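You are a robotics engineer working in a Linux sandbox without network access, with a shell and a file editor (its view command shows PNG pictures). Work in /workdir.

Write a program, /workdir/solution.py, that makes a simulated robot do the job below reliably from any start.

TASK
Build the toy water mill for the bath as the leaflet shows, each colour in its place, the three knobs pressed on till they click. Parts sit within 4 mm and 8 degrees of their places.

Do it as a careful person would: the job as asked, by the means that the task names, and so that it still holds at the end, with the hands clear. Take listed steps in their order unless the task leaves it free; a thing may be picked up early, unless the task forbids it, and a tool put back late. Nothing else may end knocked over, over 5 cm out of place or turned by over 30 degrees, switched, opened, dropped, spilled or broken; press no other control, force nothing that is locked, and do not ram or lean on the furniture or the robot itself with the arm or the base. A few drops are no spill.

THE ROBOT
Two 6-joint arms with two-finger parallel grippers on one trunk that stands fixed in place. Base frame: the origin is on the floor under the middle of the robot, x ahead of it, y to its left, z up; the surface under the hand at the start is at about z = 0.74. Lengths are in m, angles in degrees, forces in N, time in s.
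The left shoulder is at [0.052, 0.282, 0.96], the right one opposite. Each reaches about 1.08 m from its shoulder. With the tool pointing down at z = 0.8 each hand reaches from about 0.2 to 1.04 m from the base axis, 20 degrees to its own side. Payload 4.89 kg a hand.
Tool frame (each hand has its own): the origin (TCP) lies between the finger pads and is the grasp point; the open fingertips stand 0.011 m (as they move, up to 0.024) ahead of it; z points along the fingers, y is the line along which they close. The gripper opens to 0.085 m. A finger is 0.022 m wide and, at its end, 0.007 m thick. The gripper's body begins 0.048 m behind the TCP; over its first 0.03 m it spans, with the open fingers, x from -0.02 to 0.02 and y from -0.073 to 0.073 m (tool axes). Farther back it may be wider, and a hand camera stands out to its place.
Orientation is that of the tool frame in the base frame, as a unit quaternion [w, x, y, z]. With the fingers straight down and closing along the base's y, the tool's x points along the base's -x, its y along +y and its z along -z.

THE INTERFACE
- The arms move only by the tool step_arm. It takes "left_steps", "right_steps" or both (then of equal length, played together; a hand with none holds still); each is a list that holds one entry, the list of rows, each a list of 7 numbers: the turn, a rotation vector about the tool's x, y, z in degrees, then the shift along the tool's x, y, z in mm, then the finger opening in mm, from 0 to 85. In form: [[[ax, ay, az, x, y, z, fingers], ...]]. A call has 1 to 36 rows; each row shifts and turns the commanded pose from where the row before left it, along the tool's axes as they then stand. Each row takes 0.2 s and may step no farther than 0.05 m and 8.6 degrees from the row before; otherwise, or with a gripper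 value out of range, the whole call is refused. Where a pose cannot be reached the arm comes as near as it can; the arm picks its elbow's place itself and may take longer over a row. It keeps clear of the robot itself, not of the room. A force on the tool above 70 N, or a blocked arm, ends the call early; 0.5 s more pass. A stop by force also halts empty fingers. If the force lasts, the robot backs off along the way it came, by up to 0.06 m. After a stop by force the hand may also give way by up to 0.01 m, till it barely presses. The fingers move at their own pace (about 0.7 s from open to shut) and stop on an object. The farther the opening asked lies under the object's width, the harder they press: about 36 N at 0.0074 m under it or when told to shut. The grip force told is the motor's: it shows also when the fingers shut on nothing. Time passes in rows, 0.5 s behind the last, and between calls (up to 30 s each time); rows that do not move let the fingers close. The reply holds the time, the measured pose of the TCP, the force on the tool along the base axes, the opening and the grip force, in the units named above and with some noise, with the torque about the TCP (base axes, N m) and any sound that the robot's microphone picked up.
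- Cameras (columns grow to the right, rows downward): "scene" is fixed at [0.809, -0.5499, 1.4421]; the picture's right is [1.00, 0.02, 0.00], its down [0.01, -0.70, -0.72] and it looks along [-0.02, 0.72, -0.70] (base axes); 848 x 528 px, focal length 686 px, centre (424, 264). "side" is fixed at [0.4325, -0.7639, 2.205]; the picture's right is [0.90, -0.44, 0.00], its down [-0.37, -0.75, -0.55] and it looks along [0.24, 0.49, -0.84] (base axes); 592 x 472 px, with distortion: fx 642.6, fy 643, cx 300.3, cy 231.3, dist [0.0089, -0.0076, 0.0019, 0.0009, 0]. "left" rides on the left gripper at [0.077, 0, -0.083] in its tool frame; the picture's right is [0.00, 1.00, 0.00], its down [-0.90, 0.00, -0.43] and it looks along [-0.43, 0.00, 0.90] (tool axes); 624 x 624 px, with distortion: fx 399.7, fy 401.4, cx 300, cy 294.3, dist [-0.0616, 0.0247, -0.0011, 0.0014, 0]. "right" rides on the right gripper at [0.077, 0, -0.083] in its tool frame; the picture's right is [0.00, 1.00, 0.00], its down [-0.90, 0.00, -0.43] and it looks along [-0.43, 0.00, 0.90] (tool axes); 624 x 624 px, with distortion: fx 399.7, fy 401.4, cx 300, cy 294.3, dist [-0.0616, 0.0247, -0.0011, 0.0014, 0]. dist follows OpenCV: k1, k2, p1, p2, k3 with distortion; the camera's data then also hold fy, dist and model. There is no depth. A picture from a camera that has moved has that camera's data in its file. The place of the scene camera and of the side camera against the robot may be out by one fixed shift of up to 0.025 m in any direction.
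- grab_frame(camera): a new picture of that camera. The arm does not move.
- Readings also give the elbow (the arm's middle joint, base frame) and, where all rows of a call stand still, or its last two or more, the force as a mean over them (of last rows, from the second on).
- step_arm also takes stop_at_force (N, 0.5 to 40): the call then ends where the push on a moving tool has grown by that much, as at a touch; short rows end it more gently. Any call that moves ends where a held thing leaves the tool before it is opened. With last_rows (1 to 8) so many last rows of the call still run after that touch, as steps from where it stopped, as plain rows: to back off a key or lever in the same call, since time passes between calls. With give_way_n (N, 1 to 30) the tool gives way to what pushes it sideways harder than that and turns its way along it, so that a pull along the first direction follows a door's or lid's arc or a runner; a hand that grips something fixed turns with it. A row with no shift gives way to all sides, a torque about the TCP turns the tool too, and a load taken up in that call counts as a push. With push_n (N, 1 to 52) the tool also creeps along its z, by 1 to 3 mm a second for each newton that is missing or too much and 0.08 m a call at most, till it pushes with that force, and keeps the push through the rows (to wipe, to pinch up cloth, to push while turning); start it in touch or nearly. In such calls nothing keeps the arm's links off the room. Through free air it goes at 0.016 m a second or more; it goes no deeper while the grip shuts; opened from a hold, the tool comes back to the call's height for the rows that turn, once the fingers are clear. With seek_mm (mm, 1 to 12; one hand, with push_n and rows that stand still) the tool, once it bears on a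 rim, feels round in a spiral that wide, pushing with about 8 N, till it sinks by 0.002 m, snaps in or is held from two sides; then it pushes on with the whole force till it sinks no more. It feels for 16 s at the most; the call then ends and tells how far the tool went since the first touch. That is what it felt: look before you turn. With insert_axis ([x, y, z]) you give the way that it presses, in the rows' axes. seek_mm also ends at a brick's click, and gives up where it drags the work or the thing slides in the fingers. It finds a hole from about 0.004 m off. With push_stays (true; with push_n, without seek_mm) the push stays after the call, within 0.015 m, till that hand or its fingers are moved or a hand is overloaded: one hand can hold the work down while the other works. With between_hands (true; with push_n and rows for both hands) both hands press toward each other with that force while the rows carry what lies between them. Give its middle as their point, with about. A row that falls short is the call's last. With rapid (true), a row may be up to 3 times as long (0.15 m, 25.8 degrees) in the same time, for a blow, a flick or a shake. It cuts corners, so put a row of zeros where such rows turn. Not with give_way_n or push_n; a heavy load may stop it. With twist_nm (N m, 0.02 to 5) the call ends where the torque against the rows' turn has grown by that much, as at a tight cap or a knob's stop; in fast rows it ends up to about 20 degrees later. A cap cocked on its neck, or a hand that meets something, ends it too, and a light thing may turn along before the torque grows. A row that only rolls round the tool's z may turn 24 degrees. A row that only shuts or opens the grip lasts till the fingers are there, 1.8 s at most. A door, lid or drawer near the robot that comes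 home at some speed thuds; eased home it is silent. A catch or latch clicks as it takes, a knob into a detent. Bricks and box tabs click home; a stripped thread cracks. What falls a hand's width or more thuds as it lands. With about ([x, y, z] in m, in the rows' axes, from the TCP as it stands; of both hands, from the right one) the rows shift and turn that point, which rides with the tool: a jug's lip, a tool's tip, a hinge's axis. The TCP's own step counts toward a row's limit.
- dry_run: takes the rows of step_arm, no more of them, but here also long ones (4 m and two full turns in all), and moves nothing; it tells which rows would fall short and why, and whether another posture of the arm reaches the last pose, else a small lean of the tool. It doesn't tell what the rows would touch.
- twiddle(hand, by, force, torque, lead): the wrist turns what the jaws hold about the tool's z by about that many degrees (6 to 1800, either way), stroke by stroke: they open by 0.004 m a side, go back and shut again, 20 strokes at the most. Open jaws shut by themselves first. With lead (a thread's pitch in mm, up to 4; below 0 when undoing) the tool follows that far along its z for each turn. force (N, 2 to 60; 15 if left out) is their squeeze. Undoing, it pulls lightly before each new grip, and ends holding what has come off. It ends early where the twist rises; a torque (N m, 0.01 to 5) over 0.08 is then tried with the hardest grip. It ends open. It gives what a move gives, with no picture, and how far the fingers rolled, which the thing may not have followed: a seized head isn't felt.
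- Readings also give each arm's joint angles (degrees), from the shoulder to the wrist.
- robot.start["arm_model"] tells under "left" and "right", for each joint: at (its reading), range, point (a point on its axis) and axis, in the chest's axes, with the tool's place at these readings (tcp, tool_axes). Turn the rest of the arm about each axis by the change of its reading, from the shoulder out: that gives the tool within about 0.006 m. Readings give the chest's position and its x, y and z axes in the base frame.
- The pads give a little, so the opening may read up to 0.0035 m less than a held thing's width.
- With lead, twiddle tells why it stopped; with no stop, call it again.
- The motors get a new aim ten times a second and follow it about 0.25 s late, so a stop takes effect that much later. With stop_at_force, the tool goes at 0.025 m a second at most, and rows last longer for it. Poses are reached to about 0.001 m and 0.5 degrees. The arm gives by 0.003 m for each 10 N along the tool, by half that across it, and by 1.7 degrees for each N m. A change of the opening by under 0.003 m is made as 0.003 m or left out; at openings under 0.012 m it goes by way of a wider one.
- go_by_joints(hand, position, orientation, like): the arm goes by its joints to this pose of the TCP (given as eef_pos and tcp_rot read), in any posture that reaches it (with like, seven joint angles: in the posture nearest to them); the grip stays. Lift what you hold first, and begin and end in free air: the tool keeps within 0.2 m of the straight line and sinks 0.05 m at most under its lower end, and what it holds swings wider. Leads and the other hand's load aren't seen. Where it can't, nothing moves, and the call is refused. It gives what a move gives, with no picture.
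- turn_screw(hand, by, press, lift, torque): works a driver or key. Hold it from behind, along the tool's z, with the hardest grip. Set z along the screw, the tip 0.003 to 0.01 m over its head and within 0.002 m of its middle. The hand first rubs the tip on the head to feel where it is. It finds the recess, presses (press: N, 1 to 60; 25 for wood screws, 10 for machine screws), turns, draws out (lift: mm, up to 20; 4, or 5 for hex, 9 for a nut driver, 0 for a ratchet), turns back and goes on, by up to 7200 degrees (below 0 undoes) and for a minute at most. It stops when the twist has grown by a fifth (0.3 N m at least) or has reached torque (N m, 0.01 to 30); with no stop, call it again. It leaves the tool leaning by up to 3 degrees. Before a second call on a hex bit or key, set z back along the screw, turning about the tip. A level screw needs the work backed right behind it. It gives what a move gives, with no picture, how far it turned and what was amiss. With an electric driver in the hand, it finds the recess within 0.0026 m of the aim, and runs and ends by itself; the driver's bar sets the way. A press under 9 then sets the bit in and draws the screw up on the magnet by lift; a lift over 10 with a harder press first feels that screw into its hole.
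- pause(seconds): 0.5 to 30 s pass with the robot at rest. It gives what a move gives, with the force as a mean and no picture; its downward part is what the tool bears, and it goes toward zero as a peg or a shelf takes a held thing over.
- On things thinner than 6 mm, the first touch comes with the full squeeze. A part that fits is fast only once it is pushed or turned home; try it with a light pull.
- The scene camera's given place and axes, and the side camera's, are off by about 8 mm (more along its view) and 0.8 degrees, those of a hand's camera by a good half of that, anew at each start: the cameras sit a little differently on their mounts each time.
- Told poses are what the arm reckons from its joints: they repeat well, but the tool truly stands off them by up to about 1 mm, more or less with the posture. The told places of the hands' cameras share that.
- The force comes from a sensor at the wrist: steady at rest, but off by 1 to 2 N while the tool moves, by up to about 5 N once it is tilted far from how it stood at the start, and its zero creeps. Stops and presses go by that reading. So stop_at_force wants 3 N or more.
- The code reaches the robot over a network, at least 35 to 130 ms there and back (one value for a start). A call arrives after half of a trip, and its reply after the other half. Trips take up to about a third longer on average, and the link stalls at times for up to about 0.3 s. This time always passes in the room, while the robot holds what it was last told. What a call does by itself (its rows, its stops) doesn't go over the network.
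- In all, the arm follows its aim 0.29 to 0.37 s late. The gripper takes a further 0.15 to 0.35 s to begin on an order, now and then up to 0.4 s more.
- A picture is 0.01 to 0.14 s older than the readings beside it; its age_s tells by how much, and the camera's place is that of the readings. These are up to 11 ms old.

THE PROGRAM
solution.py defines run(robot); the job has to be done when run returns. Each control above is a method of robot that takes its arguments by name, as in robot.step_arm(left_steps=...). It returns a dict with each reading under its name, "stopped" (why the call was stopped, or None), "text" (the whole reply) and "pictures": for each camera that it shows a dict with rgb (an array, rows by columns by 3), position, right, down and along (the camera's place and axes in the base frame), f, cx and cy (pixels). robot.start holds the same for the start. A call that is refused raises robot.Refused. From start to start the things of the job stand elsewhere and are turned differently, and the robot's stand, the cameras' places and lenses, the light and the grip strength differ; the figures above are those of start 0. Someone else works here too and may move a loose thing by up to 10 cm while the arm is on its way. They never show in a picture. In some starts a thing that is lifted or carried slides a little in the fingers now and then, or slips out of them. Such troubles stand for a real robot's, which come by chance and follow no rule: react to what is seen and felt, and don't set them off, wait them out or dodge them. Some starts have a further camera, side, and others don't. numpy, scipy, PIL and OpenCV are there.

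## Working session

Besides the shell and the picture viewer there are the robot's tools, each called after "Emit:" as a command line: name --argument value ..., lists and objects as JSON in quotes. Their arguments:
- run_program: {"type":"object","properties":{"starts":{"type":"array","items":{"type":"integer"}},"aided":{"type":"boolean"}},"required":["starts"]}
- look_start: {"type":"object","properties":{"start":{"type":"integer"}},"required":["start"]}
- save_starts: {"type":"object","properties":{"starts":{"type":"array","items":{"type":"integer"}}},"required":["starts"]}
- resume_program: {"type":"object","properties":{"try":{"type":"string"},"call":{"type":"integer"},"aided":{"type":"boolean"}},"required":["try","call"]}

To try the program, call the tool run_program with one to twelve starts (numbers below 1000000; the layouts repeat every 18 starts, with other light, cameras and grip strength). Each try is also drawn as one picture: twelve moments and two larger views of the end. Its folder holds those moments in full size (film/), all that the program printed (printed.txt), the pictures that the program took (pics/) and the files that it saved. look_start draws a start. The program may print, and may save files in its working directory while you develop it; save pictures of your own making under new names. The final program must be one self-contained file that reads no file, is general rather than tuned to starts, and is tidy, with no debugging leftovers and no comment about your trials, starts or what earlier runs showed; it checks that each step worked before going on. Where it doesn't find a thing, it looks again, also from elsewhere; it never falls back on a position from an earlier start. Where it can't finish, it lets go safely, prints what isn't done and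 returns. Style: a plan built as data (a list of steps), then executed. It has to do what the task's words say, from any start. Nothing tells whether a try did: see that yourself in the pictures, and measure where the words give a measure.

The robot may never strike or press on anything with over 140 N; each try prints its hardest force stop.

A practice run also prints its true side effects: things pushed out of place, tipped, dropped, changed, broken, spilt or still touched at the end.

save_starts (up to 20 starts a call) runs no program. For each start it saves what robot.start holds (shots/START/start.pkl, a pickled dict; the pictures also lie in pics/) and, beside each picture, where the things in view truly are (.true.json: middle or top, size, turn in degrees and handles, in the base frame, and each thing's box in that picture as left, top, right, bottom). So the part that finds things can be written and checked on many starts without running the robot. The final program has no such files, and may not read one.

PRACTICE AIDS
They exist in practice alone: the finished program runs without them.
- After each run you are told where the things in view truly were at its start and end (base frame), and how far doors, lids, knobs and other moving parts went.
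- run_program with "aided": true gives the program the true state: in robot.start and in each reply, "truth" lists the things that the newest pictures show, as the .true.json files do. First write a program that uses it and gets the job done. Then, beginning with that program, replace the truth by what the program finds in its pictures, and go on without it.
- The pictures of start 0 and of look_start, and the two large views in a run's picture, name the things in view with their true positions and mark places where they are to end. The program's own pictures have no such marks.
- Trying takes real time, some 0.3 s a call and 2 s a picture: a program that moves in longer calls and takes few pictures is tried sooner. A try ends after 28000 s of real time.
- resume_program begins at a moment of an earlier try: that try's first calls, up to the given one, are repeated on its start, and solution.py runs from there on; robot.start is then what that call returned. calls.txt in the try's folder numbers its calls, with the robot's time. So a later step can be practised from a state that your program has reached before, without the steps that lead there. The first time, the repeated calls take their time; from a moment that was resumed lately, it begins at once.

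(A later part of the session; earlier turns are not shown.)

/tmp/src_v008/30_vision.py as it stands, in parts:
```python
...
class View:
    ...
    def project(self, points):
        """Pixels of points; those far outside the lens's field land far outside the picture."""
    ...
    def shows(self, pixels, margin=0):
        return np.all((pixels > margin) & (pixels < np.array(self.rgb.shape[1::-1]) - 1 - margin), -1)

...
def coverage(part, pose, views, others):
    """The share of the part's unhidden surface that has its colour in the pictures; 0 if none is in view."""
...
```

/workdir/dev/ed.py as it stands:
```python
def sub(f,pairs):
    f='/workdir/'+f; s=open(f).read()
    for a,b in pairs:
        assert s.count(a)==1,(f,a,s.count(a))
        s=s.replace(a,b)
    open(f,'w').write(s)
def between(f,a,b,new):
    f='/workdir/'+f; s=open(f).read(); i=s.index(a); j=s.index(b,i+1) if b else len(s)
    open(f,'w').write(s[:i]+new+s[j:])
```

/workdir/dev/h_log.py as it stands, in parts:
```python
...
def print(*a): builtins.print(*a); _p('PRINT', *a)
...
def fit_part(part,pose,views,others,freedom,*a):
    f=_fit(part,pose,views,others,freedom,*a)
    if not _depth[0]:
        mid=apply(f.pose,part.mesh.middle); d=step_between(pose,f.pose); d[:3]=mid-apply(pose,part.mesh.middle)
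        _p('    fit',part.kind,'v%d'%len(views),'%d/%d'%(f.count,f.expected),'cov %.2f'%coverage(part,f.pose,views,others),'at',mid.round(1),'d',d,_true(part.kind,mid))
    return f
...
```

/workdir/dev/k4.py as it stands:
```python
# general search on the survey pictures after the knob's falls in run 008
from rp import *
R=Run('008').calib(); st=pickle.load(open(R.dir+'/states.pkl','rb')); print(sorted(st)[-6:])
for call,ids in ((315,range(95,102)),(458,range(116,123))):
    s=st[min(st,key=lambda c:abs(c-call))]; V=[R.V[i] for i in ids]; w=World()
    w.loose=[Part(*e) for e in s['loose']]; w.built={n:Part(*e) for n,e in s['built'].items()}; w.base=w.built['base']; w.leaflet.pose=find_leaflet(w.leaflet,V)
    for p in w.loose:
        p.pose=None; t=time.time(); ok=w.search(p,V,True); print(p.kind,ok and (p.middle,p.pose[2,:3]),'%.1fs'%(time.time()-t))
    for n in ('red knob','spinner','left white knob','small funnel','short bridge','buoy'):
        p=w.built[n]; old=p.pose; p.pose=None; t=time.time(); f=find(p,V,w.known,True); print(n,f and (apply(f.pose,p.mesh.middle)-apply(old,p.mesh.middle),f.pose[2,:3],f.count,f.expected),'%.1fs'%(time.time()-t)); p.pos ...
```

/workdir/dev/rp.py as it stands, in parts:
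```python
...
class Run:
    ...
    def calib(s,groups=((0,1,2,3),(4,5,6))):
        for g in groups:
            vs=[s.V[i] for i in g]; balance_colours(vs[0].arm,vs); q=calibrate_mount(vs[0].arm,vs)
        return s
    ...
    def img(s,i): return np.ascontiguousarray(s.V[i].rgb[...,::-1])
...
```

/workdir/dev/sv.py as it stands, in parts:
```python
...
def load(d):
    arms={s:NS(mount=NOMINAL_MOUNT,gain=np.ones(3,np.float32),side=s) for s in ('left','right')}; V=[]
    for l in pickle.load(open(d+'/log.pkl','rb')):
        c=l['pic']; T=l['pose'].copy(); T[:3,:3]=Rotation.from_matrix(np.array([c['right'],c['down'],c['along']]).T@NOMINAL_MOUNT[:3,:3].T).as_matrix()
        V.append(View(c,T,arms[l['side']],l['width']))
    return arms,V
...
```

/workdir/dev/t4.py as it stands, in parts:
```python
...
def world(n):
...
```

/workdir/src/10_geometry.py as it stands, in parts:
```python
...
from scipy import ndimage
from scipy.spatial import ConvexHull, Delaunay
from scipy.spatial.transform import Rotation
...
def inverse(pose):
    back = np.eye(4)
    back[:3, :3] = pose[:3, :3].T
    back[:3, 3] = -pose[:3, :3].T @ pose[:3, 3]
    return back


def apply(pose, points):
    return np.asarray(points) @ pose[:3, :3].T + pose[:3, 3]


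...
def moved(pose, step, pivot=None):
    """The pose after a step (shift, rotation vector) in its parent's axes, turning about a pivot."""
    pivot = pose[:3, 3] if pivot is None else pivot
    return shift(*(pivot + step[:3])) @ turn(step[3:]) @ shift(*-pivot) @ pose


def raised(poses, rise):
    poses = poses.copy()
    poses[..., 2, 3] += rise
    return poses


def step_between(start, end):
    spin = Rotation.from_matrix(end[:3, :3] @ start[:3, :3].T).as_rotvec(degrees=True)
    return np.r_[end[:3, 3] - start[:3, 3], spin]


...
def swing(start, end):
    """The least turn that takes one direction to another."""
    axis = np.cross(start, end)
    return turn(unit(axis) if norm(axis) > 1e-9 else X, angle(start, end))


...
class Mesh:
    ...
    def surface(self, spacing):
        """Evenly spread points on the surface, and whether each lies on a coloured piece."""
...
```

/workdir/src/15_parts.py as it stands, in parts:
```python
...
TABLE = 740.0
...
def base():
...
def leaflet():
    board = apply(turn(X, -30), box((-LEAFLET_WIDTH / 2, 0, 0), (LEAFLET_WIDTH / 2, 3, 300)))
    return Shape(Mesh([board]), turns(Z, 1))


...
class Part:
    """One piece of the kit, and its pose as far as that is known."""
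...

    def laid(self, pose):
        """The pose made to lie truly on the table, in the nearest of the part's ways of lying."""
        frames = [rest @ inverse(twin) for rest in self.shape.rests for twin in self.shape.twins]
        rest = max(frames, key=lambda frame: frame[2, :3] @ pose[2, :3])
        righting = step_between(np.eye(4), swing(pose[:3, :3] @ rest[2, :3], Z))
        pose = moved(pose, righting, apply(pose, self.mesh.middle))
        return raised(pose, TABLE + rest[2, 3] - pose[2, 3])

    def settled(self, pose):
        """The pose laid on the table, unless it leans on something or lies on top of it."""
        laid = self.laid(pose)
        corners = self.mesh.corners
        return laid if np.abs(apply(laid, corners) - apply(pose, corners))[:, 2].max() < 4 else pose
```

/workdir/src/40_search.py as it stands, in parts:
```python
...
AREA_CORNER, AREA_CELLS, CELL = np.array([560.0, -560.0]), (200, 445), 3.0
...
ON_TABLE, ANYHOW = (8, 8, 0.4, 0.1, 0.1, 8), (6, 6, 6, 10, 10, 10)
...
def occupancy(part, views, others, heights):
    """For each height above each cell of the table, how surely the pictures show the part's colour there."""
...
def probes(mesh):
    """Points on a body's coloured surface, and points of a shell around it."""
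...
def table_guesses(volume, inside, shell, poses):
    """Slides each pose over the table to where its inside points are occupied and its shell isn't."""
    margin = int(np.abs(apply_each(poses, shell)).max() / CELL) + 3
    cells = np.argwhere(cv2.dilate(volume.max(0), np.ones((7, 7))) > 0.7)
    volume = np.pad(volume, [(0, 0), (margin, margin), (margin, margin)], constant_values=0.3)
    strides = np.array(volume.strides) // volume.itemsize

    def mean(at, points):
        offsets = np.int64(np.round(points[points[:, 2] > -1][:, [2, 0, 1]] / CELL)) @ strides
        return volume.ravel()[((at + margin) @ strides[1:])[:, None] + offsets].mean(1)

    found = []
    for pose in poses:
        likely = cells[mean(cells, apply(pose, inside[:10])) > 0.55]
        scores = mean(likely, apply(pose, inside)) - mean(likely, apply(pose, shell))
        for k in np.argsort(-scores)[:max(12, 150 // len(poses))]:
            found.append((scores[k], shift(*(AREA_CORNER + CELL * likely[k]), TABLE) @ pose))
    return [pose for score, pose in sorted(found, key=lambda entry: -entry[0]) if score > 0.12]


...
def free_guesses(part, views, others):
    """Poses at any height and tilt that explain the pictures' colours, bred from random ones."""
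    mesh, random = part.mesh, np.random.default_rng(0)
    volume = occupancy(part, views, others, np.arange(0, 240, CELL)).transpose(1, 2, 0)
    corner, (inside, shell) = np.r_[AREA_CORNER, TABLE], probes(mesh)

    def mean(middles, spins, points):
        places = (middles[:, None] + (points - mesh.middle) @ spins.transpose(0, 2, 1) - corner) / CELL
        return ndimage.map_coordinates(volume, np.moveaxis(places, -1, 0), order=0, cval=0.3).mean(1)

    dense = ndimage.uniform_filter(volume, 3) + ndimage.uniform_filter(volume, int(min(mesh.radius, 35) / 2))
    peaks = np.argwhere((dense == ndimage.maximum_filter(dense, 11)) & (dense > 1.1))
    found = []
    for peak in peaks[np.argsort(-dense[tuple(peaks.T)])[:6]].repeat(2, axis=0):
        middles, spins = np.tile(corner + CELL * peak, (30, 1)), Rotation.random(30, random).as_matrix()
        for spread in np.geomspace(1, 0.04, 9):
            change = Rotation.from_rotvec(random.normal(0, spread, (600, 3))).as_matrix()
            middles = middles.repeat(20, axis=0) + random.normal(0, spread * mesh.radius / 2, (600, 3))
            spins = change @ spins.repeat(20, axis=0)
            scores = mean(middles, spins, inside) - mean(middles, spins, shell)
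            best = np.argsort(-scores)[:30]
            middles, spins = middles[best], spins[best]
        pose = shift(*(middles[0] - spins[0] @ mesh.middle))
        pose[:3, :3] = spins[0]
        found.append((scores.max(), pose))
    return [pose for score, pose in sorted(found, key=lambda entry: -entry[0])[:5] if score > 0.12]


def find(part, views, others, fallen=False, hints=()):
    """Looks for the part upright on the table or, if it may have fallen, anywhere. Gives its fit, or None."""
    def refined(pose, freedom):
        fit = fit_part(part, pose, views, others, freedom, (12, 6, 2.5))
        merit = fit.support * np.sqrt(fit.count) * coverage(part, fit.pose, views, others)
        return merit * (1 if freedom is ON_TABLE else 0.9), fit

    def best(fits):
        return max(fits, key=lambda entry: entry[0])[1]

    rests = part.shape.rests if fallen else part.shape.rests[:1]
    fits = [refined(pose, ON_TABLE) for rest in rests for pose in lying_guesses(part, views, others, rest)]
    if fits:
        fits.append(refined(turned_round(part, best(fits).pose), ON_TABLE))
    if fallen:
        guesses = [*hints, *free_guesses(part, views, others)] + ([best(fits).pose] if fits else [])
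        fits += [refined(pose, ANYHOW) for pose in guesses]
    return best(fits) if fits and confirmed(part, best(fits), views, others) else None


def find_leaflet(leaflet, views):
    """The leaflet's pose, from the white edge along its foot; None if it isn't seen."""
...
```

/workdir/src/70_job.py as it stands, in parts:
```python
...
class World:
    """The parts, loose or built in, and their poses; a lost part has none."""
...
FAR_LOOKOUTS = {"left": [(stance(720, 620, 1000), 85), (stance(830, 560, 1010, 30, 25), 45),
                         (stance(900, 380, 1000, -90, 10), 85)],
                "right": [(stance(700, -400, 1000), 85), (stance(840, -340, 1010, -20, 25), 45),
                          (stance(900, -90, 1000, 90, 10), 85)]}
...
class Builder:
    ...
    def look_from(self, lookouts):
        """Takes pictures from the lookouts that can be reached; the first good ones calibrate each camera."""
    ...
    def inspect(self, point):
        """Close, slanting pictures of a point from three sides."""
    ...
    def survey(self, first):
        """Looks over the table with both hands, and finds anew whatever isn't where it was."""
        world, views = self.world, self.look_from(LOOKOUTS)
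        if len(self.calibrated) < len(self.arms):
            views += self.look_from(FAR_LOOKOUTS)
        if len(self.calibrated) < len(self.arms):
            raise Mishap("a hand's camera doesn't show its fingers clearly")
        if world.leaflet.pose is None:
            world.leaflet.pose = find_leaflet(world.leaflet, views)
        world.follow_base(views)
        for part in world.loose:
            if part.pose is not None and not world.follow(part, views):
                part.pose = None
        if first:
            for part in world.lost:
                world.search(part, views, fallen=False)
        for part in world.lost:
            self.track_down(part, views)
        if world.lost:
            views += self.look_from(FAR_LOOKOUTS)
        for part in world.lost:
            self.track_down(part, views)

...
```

```bash
cd /workdir/dev; cat > k5.py <<'E'
from rp import *
R=Run('008').calib(); st=pickle.load(open(R.dir+'/states.pkl','rb'))
s=st[315]; V=[R.V[i] for i in range(95,102)]; w=World()
w.loose=[Part(*e) for e in s['loose']]; w.built={n:Part(*e) for n,e in s['built'].items()}; w.base=w.built['base']; w.leaflet.pose=find_leaflet(w.leaflet,V)
for n in ('red knob','spinner','left white knob','small funnel','short bridge'):
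    p=w.built[n]; old=p.pose; mid=p.middle; p.pose=None
    vol=occupancy(p,V,w.known,np.arange(0,240,CELL)).transpose(1,2,0); ins,sh=probes(p.mesh)
    sc=lambda T:[ndimage.map_coordinates(vol,((apply(T,q)-np.r_[AREA_CORNER,TABLE])/CELL).T,order=0,cval=.3).mean().round(2) for q in (ins,sh)]
    f=fit_part(p,old,V,w.known,ANYHOW,(12,6,2.5))
    print(n,'true',sc(old),f.count,f.expected,'cov %.2f'%coverage(p,f.pose,V,w.known),[int(v.shows(v.project(mid))) for v in V])
    for g in free_guesses(p,V,w.known):
        f=fit_part(p,g,V,w.known,ANYHOW,(12,6,2.5)); print('   ',sc(g),apply(g,p.mesh.middle)-mid,g[2,:3],f.count,f.expected,'cov %.2f'%coverage(p,f.pose,V,w.known))
    p.pose=old
cv2.imwrite('../view/a.png',np.vstack([np.hstack([cv2.resize(R.img(i),(300,300),interpolation=cv2.INTER_AREA) for i in r]) for r in ((95,96,97,98),(99,100,101,101))]))
E
OMP_NUM_THREADS=1 python3 k5.py
```

```text
red knob true [np.float32(0.89), np.float32(0.61)] 70 83 cov 0.87 [1, 1, 0, 0, 1, 0, 1]
    [np.float32(0.92), np.float32(0.35)] [261.84 496.58 -46.01] [-0.6   0.54  0.59] 6 13 cov 0.93
    [np.float32(0.91), np.float32(0.37)] [260.28 494.42 -44.54] [-0.46 -0.58  0.67] 9 16 cov 0.92
    [np.float32(0.93), np.float32(0.43)] [261.83 551.44 -54.43] [ 0.   -0.37  0.93] 11 24 cov 0.79
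    [np.float32(0.92), np.float32(0.43)] [262.1  551.54 -54.62] [-0.01 -0.37  0.93] 9 21 cov 0.79
    [np.float32(0.92), np.float32(0.43)] [262.02 550.24 -54.85] [ 0.02 -0.35  0.94] 11 23 cov 0.77
spinner true [np.float32(0.61), np.float32(0.48)] 25 38 cov 0.48 [1, 1, 0, 0, 1, 0, 1]
    [np.float32(0.69), np.float32(0.45)] [  8.84  -3.73 -14.96] [-0.13 -0.68 -0.72] 5 17 cov 0.32
    [np.float32(0.69), np.float32(0.46)] [  8.5   -2.96 -15.27] [-0.55 -0.54  0.64] 10 35 cov 0.45
    [np.float32(0.7), np.float32(0.46)] [  5.83  -0.93 -11.69] [-0.46 -0.67  0.59] 8 33 cov 0.43
    [np.float32(0.69), np.float32(0.45)] [  9.07  -3.46 -15.48] [-0.59 -0.53  0.61] 10 26 cov 0.48
    [np.float32(0.58), np.float32(0.36)] [-80.75 -62.41 103.45] [-0.28 -0.82  0.5 ] 3 66 cov 0.08
left white knob true [np.float32(0.6), np.float32(0.47)] 14 26 cov 0.46 [1, 1, 0, 1, 0, 0, 1]
    [np.float32(0.98), np.float32(0.59)] [ 263.5  -560.9    36.14] [-0.04  0.01 -1.  ] 0 24 cov 1.00
    [np.float32(0.97), np.float32(0.61)] [141.76  40.25  33.88] [-0.18 -0.06 -0.98] 0 37 cov 1.00
    [np.float32(0.99), np.float32(0.63)] [ 264.19 -530.9    36.4 ] [-0.86  0.51  0.  ] 0 33 cov 1.00
    [np.float32(0.99), np.float32(0.63)] [ 264.06 -529.6    35.56] [-0.05 -0.06 -1.  ] 0 27 cov 1.00
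    [np.float32(0.99), np.float32(0.63)] [ 263.31 -525.53   36.39] [-0.81  0.58 -0.01] 0 28 cov 1.00
small funnel true [np.float32(0.93), np.float32(0.68)] 66 72 cov 0.87 [1, 1, 0, 0, 1, 0, 1]
    [np.float32(0.94), np.float32(0.64)] [3.73 1.84 8.36] [ 0.43  0.88 -0.18] 76 123 cov 0.85
    [np.float32(0.94), np.float32(0.64)] [ 2.03 -2.64  7.34] [ 0.33 -0.76 -0.55] 78 155 cov 0.85
    [np.float32(0.61), np.float32(0.37)] [-90.31 -87.33 111.35] [0.1  0.09 0.99] 14 107 cov 0.26
    [np.float32(0.6), np.float32(0.36)] [-87.93 -85.38 114.78] [ 0.01 -0.1   0.99] 8 105 cov 0.25
    [np.float32(0.58), np.float32(0.43)] [ 152.26 -186.12  -87.99] [ 0.86  0.46 -0.23] 0 0 cov 0.00
short bridge true [np.float32(0.91), np.float32(0.7)] 459 475 cov 0.92 [1, 1, 0, 0, 0, 0, 1]
    [np.float32(0.78), np.float32(0.3)] [226.59 387.06 -59.28] [-0.42  0.42 -0.81] 15 40 cov 0.85
    [np.float32(0.79), np.float32(0.31)] [231.6  394.97 -65.29] [ 0.45 -0.38 -0.81] 14 23 cov 0.78
    [np.float32(0.92), np.float32(0.63)] [-20.71   2.11   2.27] [ 0.04 -0.68  0.73] 150 306 cov 0.91
    [np.float32(0.8), np.float32(0.5)] [-12.32  44.22  -6.78] [-0.27  0.66  0.7 ] 104 306 cov 0.64
    [np.float32(0.84), np.float32(0.55)] [-12.66  39.84  -5.91] [-0.33  0.66  0.68] 43 285 cov 0.82
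```

View /workdir/view/a.png

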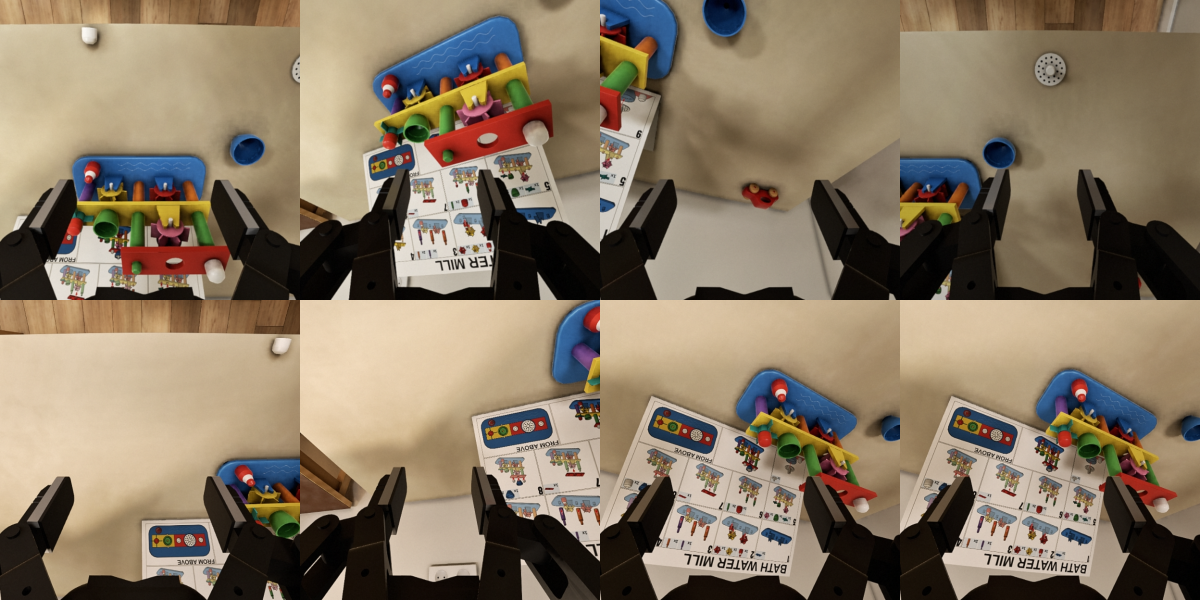

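```bash
cd /workdir/dev; python3 - <<'E'
from ed import *
sub('src/40_search.py',[('''    """Poses at any height and tilt that explain the pictures' colours, bred from random ones."""''',
'''    """Poses on or against other parts that explain the pictures' colours, bred from random ones."""'''),
('''    found = []
    for peak in peaks[np.argsort(-dense[tuple(peaks.T)])[:6]].repeat(2, axis=0):
        middles, spins = np.tile(corner + CELL * peak, (30, 1)), Rotation.random(30, random).as_matrix()
''','''    peaks, found = corner + CELL * peaks[np.argsort(-dense[tuple(peaks.T)])], []
    props = np.vstack([apply(other.pose, other.mesh.surface(8)[0]) for other in others])
    props = props[props[:, 2] < TABLE + 60] if False else props
    for peak in peaks[KDTree(props).query(peaks)[0] < mesh.radius + 10][:6].repeat(2, axis=0):
        middles, spins = np.tile(peak, (30, 1)), Rotation.random(30, random).as_matrix()
'''),
('''    props = np.vstack([apply(other.pose, other.mesh.surface(8)[0]) for other in others])
    props = props[props[:, 2] < TABLE + 60] if False else props
''','''    props = [(other.kind, apply(other.pose, other.mesh.surface(8)[0])) for other in others]
    props = np.vstack([points[points[:, 2] < TABLE + 15] if kind == "leaflet" else points for kind, points in props])
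'''),
('''    return [pose for score, pose in sorted(found, key=lambda entry: -entry[0])[:5] if score > 0.12]
''','''    best = [pose for score, pose in sorted(found, key=lambda entry: -entry[0])[:4] if score > 0.1]
    return best + [part.levelled(pose, [rest])[0] for pose in best[:3] for rest in part.shape.rests]
'''),
('''        fits += [refined(pose, ANYHOW) for pose in guesses]
''','''        fits += [refined(fit_part(part, pose, views, others, ANYHOW, (20,)).pose, ANYHOW) for pose in guesses]
''')])
between('src/15_parts.py','    def laid(','    def settled','''    def levelled(self, pose, rests):
        """The pose turned about the part's middle into the nearest of these rests, and its height in that rest."""
        frames = [rest @ inverse(twin) for rest in rests for twin in self.shape.twins]
        rest = max(frames, key=lambda frame: frame[2, :3] @ pose[2, :3])
        righting = step_between(np.eye(4), swing(pose[:3, :3] @ rest[2, :3], Z))
        return moved(pose, righting, apply(pose, self.mesh.middle)), rest[2, 3]

    def laid(self, pose):
        """The pose made to lie truly on the table."""
        pose, height = self.levelled(pose, self.shape.rests)
        return raised(pose, TABLE + height - pose[2, 3])

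''')
sub('src/10_geometry.py',[('ConvexHull, Delaunay','ConvexHull, Delaunay, KDTree')])
sub('src/70_job.py',[('''            views += self.look_from(FAR_LOOKOUTS)
        for part in world.lost:''','''            views += self.look_from(FAR_LOOKOUTS) + self.inspect(world.base.middle)
        for part in world.lost:''')])
E
OMP_NUM_THREADS=1 python3 k4.py; cd ..; python3 dev/build.py dev/h_log.py
```

```text
[315, 386, 392, 458, 504, 520]
large funnel (array([786.89, 351.82, 762.1 ]), array([-0., -0.,  1.])) 5.4s
sieve (array([651.77, 439.65, 753.01]), array([-0.,  0.,  1.])) 4.5s
white knob (array([612.3 ,  88.02, 750.93]), array([ 0.99,  0.16, -0.  ])) 4.9s
red knob (array([ 0.44,  0.91, -0.13]), array([-0.01, -0.01,  1.  ]), 78, 89) 4.6s
spinner None 3.2s
left white knob None 4.7s
small funnel (array([ 1.34,  0.06, -1.75]), array([ 0.02, -0.04,  1.  ]), 68, 74) 4.4s
short bridge (array([ 1.57,  1.25, -0.47]), array([0.  , 0.01, 1.  ]), 461, 477) 4.3s
buoy (array([ 0.36, -0.  , -1.  ]), array([-0.,  0.,  1.]), 124, 132) 4.2s
large funnel (array([786.96, 351.96, 762.08]), array([0., 0., 1.])) 5.4s
sieve (array([651.58, 439.76, 753.01]), array([ 0., -0.,  1.])) 4.5s
white knob (array([596.11, 135.62, 750.68]), array([0.99, 0.16, 0.  ])) 4.2s
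red knob (array([ 0.71,  0.83, -0.12]), array([-0.01, -0.07,  1.  ]), 79, 86) 4.3s
spinner None 2.9s
left white knob (array([-297.24,  347.79, -179.03]), array([ 0.99,  0.16, -0.  ]), 19, 40) 4.5s
small funnel (array([ 1.24, -0.27, -1.69]), array([ 0.02, -0.01,  1.  ]), 67, 74) 4.4s
short bridge (array([-33.84,  24.93,  18.25]), array([-0.08,  0.82,  0.57]), 156, 379) 4.0s
buoy (array([ 0.31, -0.33, -0.86]), array([-0.,  0.,  1.]), 122, 132) 3.9s
1949 lines
```

Emit:
run_program --starts '[1,2,3]' --aided true

```text
start 1: the program ran to its end; ended at 1296 s after 529 calls; force stops 0; side effects: none; picture: runs/009_start1/film.png
truly, at the start (base frame, m): water mill base middle [0.884, 0.16, 0.768], turned -89.0 degrees; orange mill pillar middle [0.873, 0.326, 0.789], turned -97.0 degrees; green mill pillar middle [0.935, -0.021, 0.786], turned -117.0 degrees; orange mill pillar middle [0.99, 0.356, 0.789], turned -73.0 degrees; green mill pillar middle [0.83, -0.038, 0.786], turned -103.0 degrees; purple mill pillar middle [0.888, 0.442, 0.794], turned -60.0 degrees; red paddle wheel middle [0.786, 0.461, 0.766], turned -85.0 degrees; yellow paddle wheel middle [0.653, 0.339, 0.766], turned -100.0 degrees; pink paddle wheel middle [0.917, -0.095, 0.766], turned -108.0 degrees; long mill bridge middle [0.665, 0.158, 0.765], turned -83.0 degrees; short mill bridge middle [0.681, -0.072, 0.744], turned -105.0 degrees; mill spinner middle [0.767, -0.03, 0.747], turned -91.0 degrees; small mill funnel middle [0.824, -0.15, 0.758], turned -73.0 degrees; large mill funnel middle [0.787, 0.352, 0.762], turned -70.0 degrees; mill sieve middle [0.652, 0.439, 0.753], turned -56.0 degrees; toy buoy middle [0.787, 0.053, 0.763], turned -96.0 degrees
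truly, at the end (base frame, m): water mill base middle [0.884, 0.162, 0.768], turned -89.0 degrees; orange mill pillar middle [0.882, 0.262, 0.803], turned -137.0 degrees; green mill pillar middle [0.935, -0.021, 0.786], turned -117.0 degrees; orange mill pillar middle [0.884, 0.162, 0.803], turned -145.0 degrees; green mill pillar middle [0.83, -0.038, 0.786], turned -103.0 degrees; purple mill pillar middle [0.886, 0.062, 0.808], turned -126.0 degrees; red paddle wheel middle [0.883, 0.212, 0.788], turned -89.0 degrees; yellow paddle wheel middle [0.884, 0.113, 0.788], turned -89.0 degrees; pink paddle wheel middle [0.884, 0.212, 0.87], turned -89.0 degrees; long mill bridge middle [0.884, 0.162, 0.853], turned -89.0 degrees; short mill bridge middle [0.681, -0.072, 0.744], turned -105.0 degrees; mill spinner middle [0.886, 0.061, 0.843], turned -49.0 degrees; small mill funnel middle [0.886, 0.111, 0.846], turned -72.0 degrees; large mill funnel middle [0.787, 0.352, 0.762], turned -70.0 degrees; mill sieve middle [0.652, 0.439, 0.753], turned -56.0 degrees; toy buoy middle [0.841, 0.073, 0.778], turned -63.0 degrees
long bridge: the long bridge slipped out of the fingers
red knob: the base isn't seen
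red knob: the red knob doesn't go into its place
red knob: the left hand met something on its way down
red knob: the left hand met something on its way down
red knob: the left hand met something on its way down
red knob: the left hand met something on its way down
red knob: the left hand met something on its way down
red knob: the right hand met something on its way down
Not done: red knob, left green pillar, middle green pillar, short bridge, left white knob, middle white knob, large funnel, sieve
real 1032

start 2: the program ran to its end; ended at 755 s after 322 calls; force stops 0; side effects: none; picture: runs/009_start2/film.png
truly, at the start (base frame, m): water mill base middle [0.87, 0.15, 0.768], turned -90.0 degrees; orange mill pillar middle [0.84, 0.347, 0.789], turned -82.0 degrees; green mill pillar middle [0.921, -0.025, 0.786], turned -100.0 degrees; orange mill pillar middle [0.896, 0.36, 0.789], turned -98.0 degrees; green mill pillar middle [0.873, -0.052, 0.786], turned -108.0 degrees; purple mill pillar middle [0.906, 0.418, 0.794], turned -102.0 degrees; red paddle wheel middle [0.922, 0.489, 0.766], turned -116.0 degrees; yellow paddle wheel middle [0.667, 0.323, 0.766], turned -102.0 degrees; pink paddle wheel middle [0.906, -0.16, 0.766], turned -90.0 degrees; long mill bridge middle [0.66, 0.133, 0.765], turned -100.0 degrees; short mill bridge middle [0.744, -0.162, 0.744], turned -83.0 degrees; mill spinner middle [0.773, -0.029, 0.747], turned -97.0 degrees; small mill funnel middle [0.824, -0.12, 0.758], turned -107.0 degrees; large mill funnel middle [0.771, 0.342, 0.762], turned -72.0 degrees; mill sieve middle [0.711, 0.473, 0.753], turned -52.0 degrees; toy buoy middle [0.761, 0.044, 0.763], turned -122.0 degrees
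truly, at the end (base frame, m): water mill base middle [0.87, 0.149, 0.768], turned -90.0 degrees; orange mill pillar middle [0.869, 0.249, 0.803], turned -131.0 degrees; green mill pillar middle [0.921, -0.025, 0.786], turned -100.0 degrees; orange mill pillar middle [0.869, 0.149, 0.803], turned 146.0 degrees; green mill pillar middle [0.873, -0.052, 0.786], turned -108.0 degrees; purple mill pillar middle [0.869, 0.049, 0.808], turned -175.0 degrees; red paddle wheel middle [0.869, 0.199, 0.788], turned 90.0 degrees; yellow paddle wheel middle [0.87, 0.099, 0.788], turned -90.0 degrees; pink paddle wheel middle [0.869, 0.199, 0.87], turned -90.0 degrees; long mill bridge middle [0.869, 0.149, 0.853], turned -90.0 degrees; short mill bridge middle [0.744, -0.162, 0.744], turned -83.0 degrees; mill spinner middle [0.869, 0.049, 0.843], turned -90.0 degrees; small mill funnel middle [0.869, 0.099, 0.846], turned -142.0 degrees; large mill funnel middle [0.771, 0.342, 0.762], turned -72.0 degrees; mill sieve middle [0.711, 0.473, 0.753], turned -52.0 degrees; toy buoy middle [0.826, 0.061, 0.778], turned -57.0 degrees
red knob: the red knob isn't seen at its place
red knob: the red knob can't be grasped where it lies
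red knob: the base isn't seen
red knob: the base isn't seen
red knob: the base isn't seen
red knob: the base isn't seen
red knob: the base isn't seen
red knob: the base isn't seen
Not done: red knob, left green pillar, middle green pillar, short bridge, left white knob, middle white knob, large funnel, sieve
real 526

start 3: the program ran to its end; ended at 1417 s after 599 calls; force stops 0; side effects: none; picture: runs/009_start3/film.png
truly, at the start (base frame, m): water mill base middle [0.894, 0.134, 0.768], turned -91.0 degrees; orange mill pillar middle [0.837, 0.352, 0.789], turned -87.0 degrees; green mill pillar middle [0.928, -0.047, 0.786], turned -98.0 degrees; orange mill pillar middle [0.901, 0.303, 0.789], turned -92.0 degrees; green mill pillar middle [0.875, -0.054, 0.786], turned -88.0 degrees; purple mill pillar middle [0.965, 0.375, 0.794], turned -89.0 degrees; red paddle wheel middle [0.873, 0.455, 0.766], turned -110.0 degrees; yellow paddle wheel middle [0.657, 0.324, 0.766], turned -76.0 degrees; pink paddle wheel middle [0.985, -0.144, 0.766], turned -90.0 degrees; long mill bridge middle [0.669, 0.141, 0.765], turned -76.0 degrees; short mill bridge middle [0.677, -0.127, 0.744], turned -102.0 degrees; mill spinner middle [0.815, -0.052, 0.747], turned -90.0 degrees; small mill funnel middle [0.785, -0.131, 0.758], turned -113.0 degrees; large mill funnel middle [0.776, 0.305, 0.762], turned -76.0 degrees; mill sieve middle [0.788, 0.456, 0.753], turned -111.0 degrees; toy buoy middle [0.766, 0.023, 0.763], turned -84.0 degrees
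truly, at the end (base frame, m): water mill base middle [0.893, 0.135, 0.768], turned -92.0 degrees; orange mill pillar middle [0.893, 0.135, 0.803], turned -166.0 degrees; green mill pillar middle [0.895, 0.235, 0.882], turned -67.0 degrees; orange mill pillar middle [0.895, 0.235, 0.803], turned -140.0 degrees; green mill pillar middle [0.894, 0.135, 0.882], turned -130.0 degrees; purple mill pillar middle [0.891, 0.035, 0.808], turned -149.0 degrees; red paddle wheel middle [0.893, 0.184, 0.788], turned -92.0 degrees; yellow paddle wheel middle [0.891, 0.085, 0.788], turned -91.0 degrees; pink paddle wheel middle [0.895, 0.185, 0.87], turned -92.0 degrees; long mill bridge middle [0.893, 0.135, 0.853], turned -92.0 degrees; short mill bridge middle [0.894, 0.185, 0.914], turned -91.0 degrees; mill spinner middle [0.89, 0.034, 0.843], turned -91.0 degrees; small mill funnel middle [0.892, 0.084, 0.846], turned -146.0 degrees; large mill funnel middle [0.893, 0.186, 0.932], turned -132.0 degrees; mill sieve middle [0.892, 0.186, 0.957], turned -124.0 degrees; toy buoy middle [0.847, 0.048, 0.778], turned -75.0 degrees
yellow wheel: the fingers missed the yellow wheel
red knob: the red knob didn't click
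sieve: the sieve isn't seen at its place
sieve: no sieve is found
sieve: no sieve is found
sieve: no sieve is found
sieve: no sieve is found
sieve: no sieve is found
sieve: the sieve can't be grasped where it lies
sieve: no sieve is found
Not done: sieve
real 1147
```

```bash
cd /workdir/runs; for s in 1 2 3; do echo == $s; grep -n "PRINT\|SLID\|OFF\|heard\|check" 009_start$s/out.txt | cut -c1-150 | awk 'NR<=34'; done
```

```text
== 1
67:    check red wheel True v1 75/80 off [-0.29  0.24 -0.02] true-est [ 0.51 -0.61 -0.98] tilt 9 yaw -89.0
97:    check yellow wheel True v1 84/87 off [-0.68  0.15 -0.16] true-est [ 0.16  0.09 -0.88] tilt 0 yaw -89.0
127:    check buoy True v1 46/64 off [0.26 0.06 0.52] true-est [-0.04 -0.65  0.03] tilt 0 yaw -63.0
157:    check left orange pillar True v1 53/88 off [-0.3  -0.24  0.6 ] true-est [ 0.7  -0.88 -0.5 ] tilt 0 yaw -137.0
187:    check middle orange pillar True v1 44/92 off [-0.09  0.54  0.62] true-est [ 0.57 -0.75 -0.6 ] tilt 0 yaw -147.0
217:    check purple pillar True v1 74/87 off [-0.27  0.57  0.11] true-est [ 1.   -0.92 -0.1 ] tilt 0 yaw -125.0
229:PRINT long bridge: the long bridge slipped out of the fingers
307:    check long bridge True v1 304/329 off [-0.09  0.37  0.1 ] true-est [ 0.26  0.24 -0.07] tilt 0 yaw -89.0
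359:    check pink wheel True v1 92/98 off [-0.11  0.41  0.08] true-est [ 0.69 -0.16 -0.99] tilt 0 yaw -89.0
391:    check spinner True v1 68/80 off [-0.23 -0.36  0.17] true-est [-0.11 -0.26 -0.06] tilt 0 yaw -89.0
422:    check small funnel True v1 41/51 off [-0.35 -0.52  0.97] true-est [-0.58  0.56  0.91] tilt 0 yaw -93.0
439:PRINT red knob: the base isn't seen
480:    OFF spinner 6 [0.885, 0.062, 0.843] 0 -89.0
538:    OFF pink wheel 6 [0.882, 0.213, 0.87] 9 -89.0
553:PRINT red knob: the red knob doesn't go into its place
595:    OFF orange pillar 14 [0.882, 0.262, 0.803] 0 -137.0
596:    OFF orange pillar 9 [0.884, 0.162, 0.803] 0 -147.0
597:    OFF purple pillar 13 [0.885, 0.062, 0.808] 0 -126.0
598:    OFF red wheel 8 [0.882, 0.212, 0.788] 9 -89.0
599:    OFF yellow wheel 9 [0.884, 0.112, 0.788] 3 -89.0
600:    OFF pink wheel 19 [0.883, 0.213, 0.87] 9 -89.0
601:    OFF long bridge 17 [0.883, 0.163, 0.853] 0 -89.0
602:    OFF spinner 19 [0.885, 0.062, 0.843] 0 -88.0
603:    OFF small funnel 16 [0.885, 0.113, 0.846] 0 -93.0
604:    OFF buoy 12 [0.841, 0.073, 0.778] 0 -63.0
607:    OFF orange pillar 14 [0.882, 0.262, 0.803] 0 -137.0
608:    OFF orange pillar 9 [0.884, 0.162, 0.803] 0 -147.0
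612:    OFF orange pillar 14 [0.882, 0.262, 0.803] 0 -137.0
613:    OFF orange pillar 9 [0.884, 0.162, 0.803] 0 -147.0
620:    OFF orange pillar 14 [0.882, 0.262, 0.803] 0 -137.0
621:    OFF orange pillar 9 [0.884, 0.162, 0.803] 0 -147.0
625:    OFF orange pillar 14 [0.882, 0.262, 0.803] 0 -137.0
626:    OFF orange pillar 9 [0.884, 0.162, 0.803] 0 -147.0
633:    OFF orange pillar 14 [0.882, 0.262, 0.803] 0 -137.0
== 2
67:    check red wheel True v1 76/80 off [-0.34  1.51 -0.59] true-est [ 0.23 -0.33 -0.47] tilt 9 yaw 90.0
97:    check yellow wheel True v1 81/83 off [-0.23 -0.63  0.04] true-est [-0.34 -0.07 -1.04] tilt 9 yaw -90.0
127:    check buoy True v1 36/68 off [ 0.12 -0.25  0.67] true-est [ 0.3   0.43 -0.08] tilt 0 yaw -56.0
157:    check left orange pillar True v1 35/87 off [-0.72  0.02  0.41] true-est [ 0.18  0.47 -0.33] tilt 0 yaw -131.0
187:    check middle orange pillar True v1 31/79 off [-0.33  1.06  0.22] true-est [-0.59  0.84 -0.1 ] tilt 0 yaw 146.0
217:    check purple pillar True v1 74/83 off [-0.76  0.55 -0.21] true-est [-0.07  0.46  0.32] tilt 0 yaw -175.0
252:    check long bridge True v1 300/327 off [-0.46 -0.59  0.33] true-est [ 0.11  0.88 -0.36] tilt 0 yaw -90.0
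304:    check pink wheel True v1 102/103 off [-0.54 -0.44 -0.42] true-est [-0.16  0.32 -0.57] tilt 9 yaw -90.0
336:    check spinner True v1 67/72 off [-0.17  0.11  0.04] true-est [-0.28  0.02 -0.09] tilt 0 yaw -90.0
368:    check small funnel True v1 47/60 off [ 0.    0.29 -0.03] true-est [ 0.12  0.56 -0.26] tilt 0 yaw -142.0
407:    OFF orange pillar 15 [0.869, 0.249, 0.803] 0 -131.0
408:    OFF orange pillar 7 [0.869, 0.149, 0.803] 0 146.0
409:    OFF purple pillar 6 [0.869, 0.049, 0.808] 0 -175.0
410:    OFF red wheel 10 [0.869, 0.199, 0.788] 9 90.0
411:    OFF pink wheel 17 [0.869, 0.199, 0.87] 9 -90.0
412:    OFF long bridge 11 [0.869, 0.149, 0.853] 0 -90.0
413:    OFF spinner 8 [0.869, 0.049, 0.843] 0 -90.0
414:    OFF small funnel 8 [0.869, 0.099, 0.846] 0 -142.0
415:    OFF buoy 7 [0.826, 0.061, 0.778] 0 -57.0
417:    check red knob False v1 0/60 off [-0.36  0.85  4.45] 
421:    OFF orange pillar 15 [0.869, 0.249, 0.803] 0 -131.0
422:    OFF orange pillar 7 [0.869, 0.149, 0.803] 0 146.0
423:    check red knob False v2 0/113 off [-0.36  0.85  4.45] 
424:PRINT red knob: the red knob isn't seen at its place
428:    OFF orange pillar 15 [0.869, 0.249, 0.803] 0 -131.0
429:    OFF orange pillar 7 [0.869, 0.149, 0.803] 0 146.0
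432:    OFF orange pillar 15 [0.869, 0.249, 0.803] 0 -131.0
433:    OFF orange pillar 7 [0.869, 0.149, 0.803] 0 146.0
436:    OFF orange pillar 15 [0.869, 0.249, 0.803] 0 -131.0
437:    OFF orange pillar 7 [0.869, 0.149, 0.803] 0 146.0
440:    OFF orange pillar 15 [0.869, 0.249, 0.803] 0 -131.0
441:    OFF orange pillar 7 [0.869, 0.149, 0.803] 0 146.0
445:    OFF orange pillar 15 [0.869, 0.249, 0.803] 0 -131.0
446:    OFF orange pillar 7 [0.869, 0.149, 0.803] 0 146.0
== 3
67:    check red wheel True v1 55/66 off [-0.55 -0.42 -0.71] true-est [ 0.78  0.69 -0.19] tilt 9 yaw -91.0
75:    OFF yellow wheel 67 [0.706, 0.37, 0.766] 0 -76.0
79:PRINT yellow wheel: the fingers missed the yellow wheel
156:    check yellow wheel True v1 87/89 off [-0.76  0.06 -0.54] true-est [ 1.06 -0.15 -0.41] tilt 0 yaw -91.0
187:    check buoy True v1 40/50 off [ 0.26 -0.15  0.3 ] true-est [-0.27  0.47  0.34] tilt 0 yaw -75.0
218:    check left orange pillar True v1 40/83 off [-0.23 -0.3   0.48] true-est [ 0.7   0.38 -0.35] tilt 0 yaw -140.0
248:    check middle orange pillar True v1 32/81 off [0.27 0.1  0.49] true-est [ 0.45  0.21 -0.45] tilt 0 yaw -166.0
278:    check purple pillar True v1 80/92 off [-0.31  0.66 -0.09] true-est [ 1.18 -0.52  0.19] tilt 0 yaw -149.0
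314:    check long bridge True v1 298/323 off [ 0.06  0.24 -0.43] true-est [0.28 0.72 0.49] tilt 0 yaw -92.0
366:    check pink wheel True v1 101/102 off [-0.38  0.11 -0.57] true-est [ 0.97  0.78 -0.32] tilt 9 yaw -92.0
398:    check spinner True v1 65/81 off [ 0.08 -0.02 -0.31] true-est [0.47 0.09 0.22] tilt 0 yaw -91.0
427:    check small funnel True v1 14/31 off [-0.2  -0.33  0.26] true-est [ 1.11 -0.45 -0.6 ] tilt 0 yaw -146.0
456:    check red knob True v1 36/46 off [ 0.39 -0.44  1.01] 
472:PRINT red knob: the red knob didn't click
508:  #265 t628 l n4  [889.3  36.3 895.1] F [-2.2, 0.89, 26.12] w 0.0 heard: snap g-p [ -0.8   0.3 -16. ]
539:    check left green pillar True v1 80/81 off [-0.73  0.21 -0.55] true-est [ 2.24  0.1  -1.15] tilt 0 yaw -67.0
568:    check middle green pillar True v1 12/12 off [-1.15 -0.2  -0.97] true-est [ 0.15 -0.34  0.27] tilt 0 yaw -130.0
599:    check short bridge True v1 33/48 off [0.67 0.29 0.91] true-est [ 0.55 -0.69 -2.41] tilt 0 yaw -91.0
628:    check left white knob True v1 32/33 off [-0.17  0.48  0.84] 
637:  #334 t770 l n4  [892.6 234.5 962.1] F [-0.34, -0.56, 23.61] w 0.0 heard: snap g-p [ -0.6   0.3 -14.2]
668:    check middle white knob True v1 12/16 off [0.17 0.02 0.77] 
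677:  #358 t815 l n4  [890.8 135.3 962.3] F [-0.46, 1.04, 23.94] w 0.0 heard: snap g-p [ -0.3   0.3 -14.4]
724:    check large funnel True v1 19/19 off [ 0.38  0.99 -0.49] true-est [ 1.28 -0.73 -1.19] tilt 0 yaw -132.0
753:    check sieve False v1 0/0 off [ 0.23  0.4  -1.81] true-est [-0.64 -0.01 -0.11] tilt 0 yaw -124.0
757:    check sieve False v2 0/0 off [ 0.23  0.4  -1.81] true-est [-0.64 -0.01 -0.11] tilt 0 yaw -124.0
758:PRINT sieve: the sieve isn't seen at its place
797:PRINT sieve: no sieve is found
836:PRINT sieve: no sieve is found
875:PRINT sieve: no sieve is found
914:PRINT sieve: no sieve is found
953:PRINT sieve: no sieve is found
975:PRINT sieve: the sieve can't be grasped where it lies
980:    OFF sieve 443 [0.892, 0.186, 0.957] 0 -124.0
1017:PRINT sieve: no sieve is found
```

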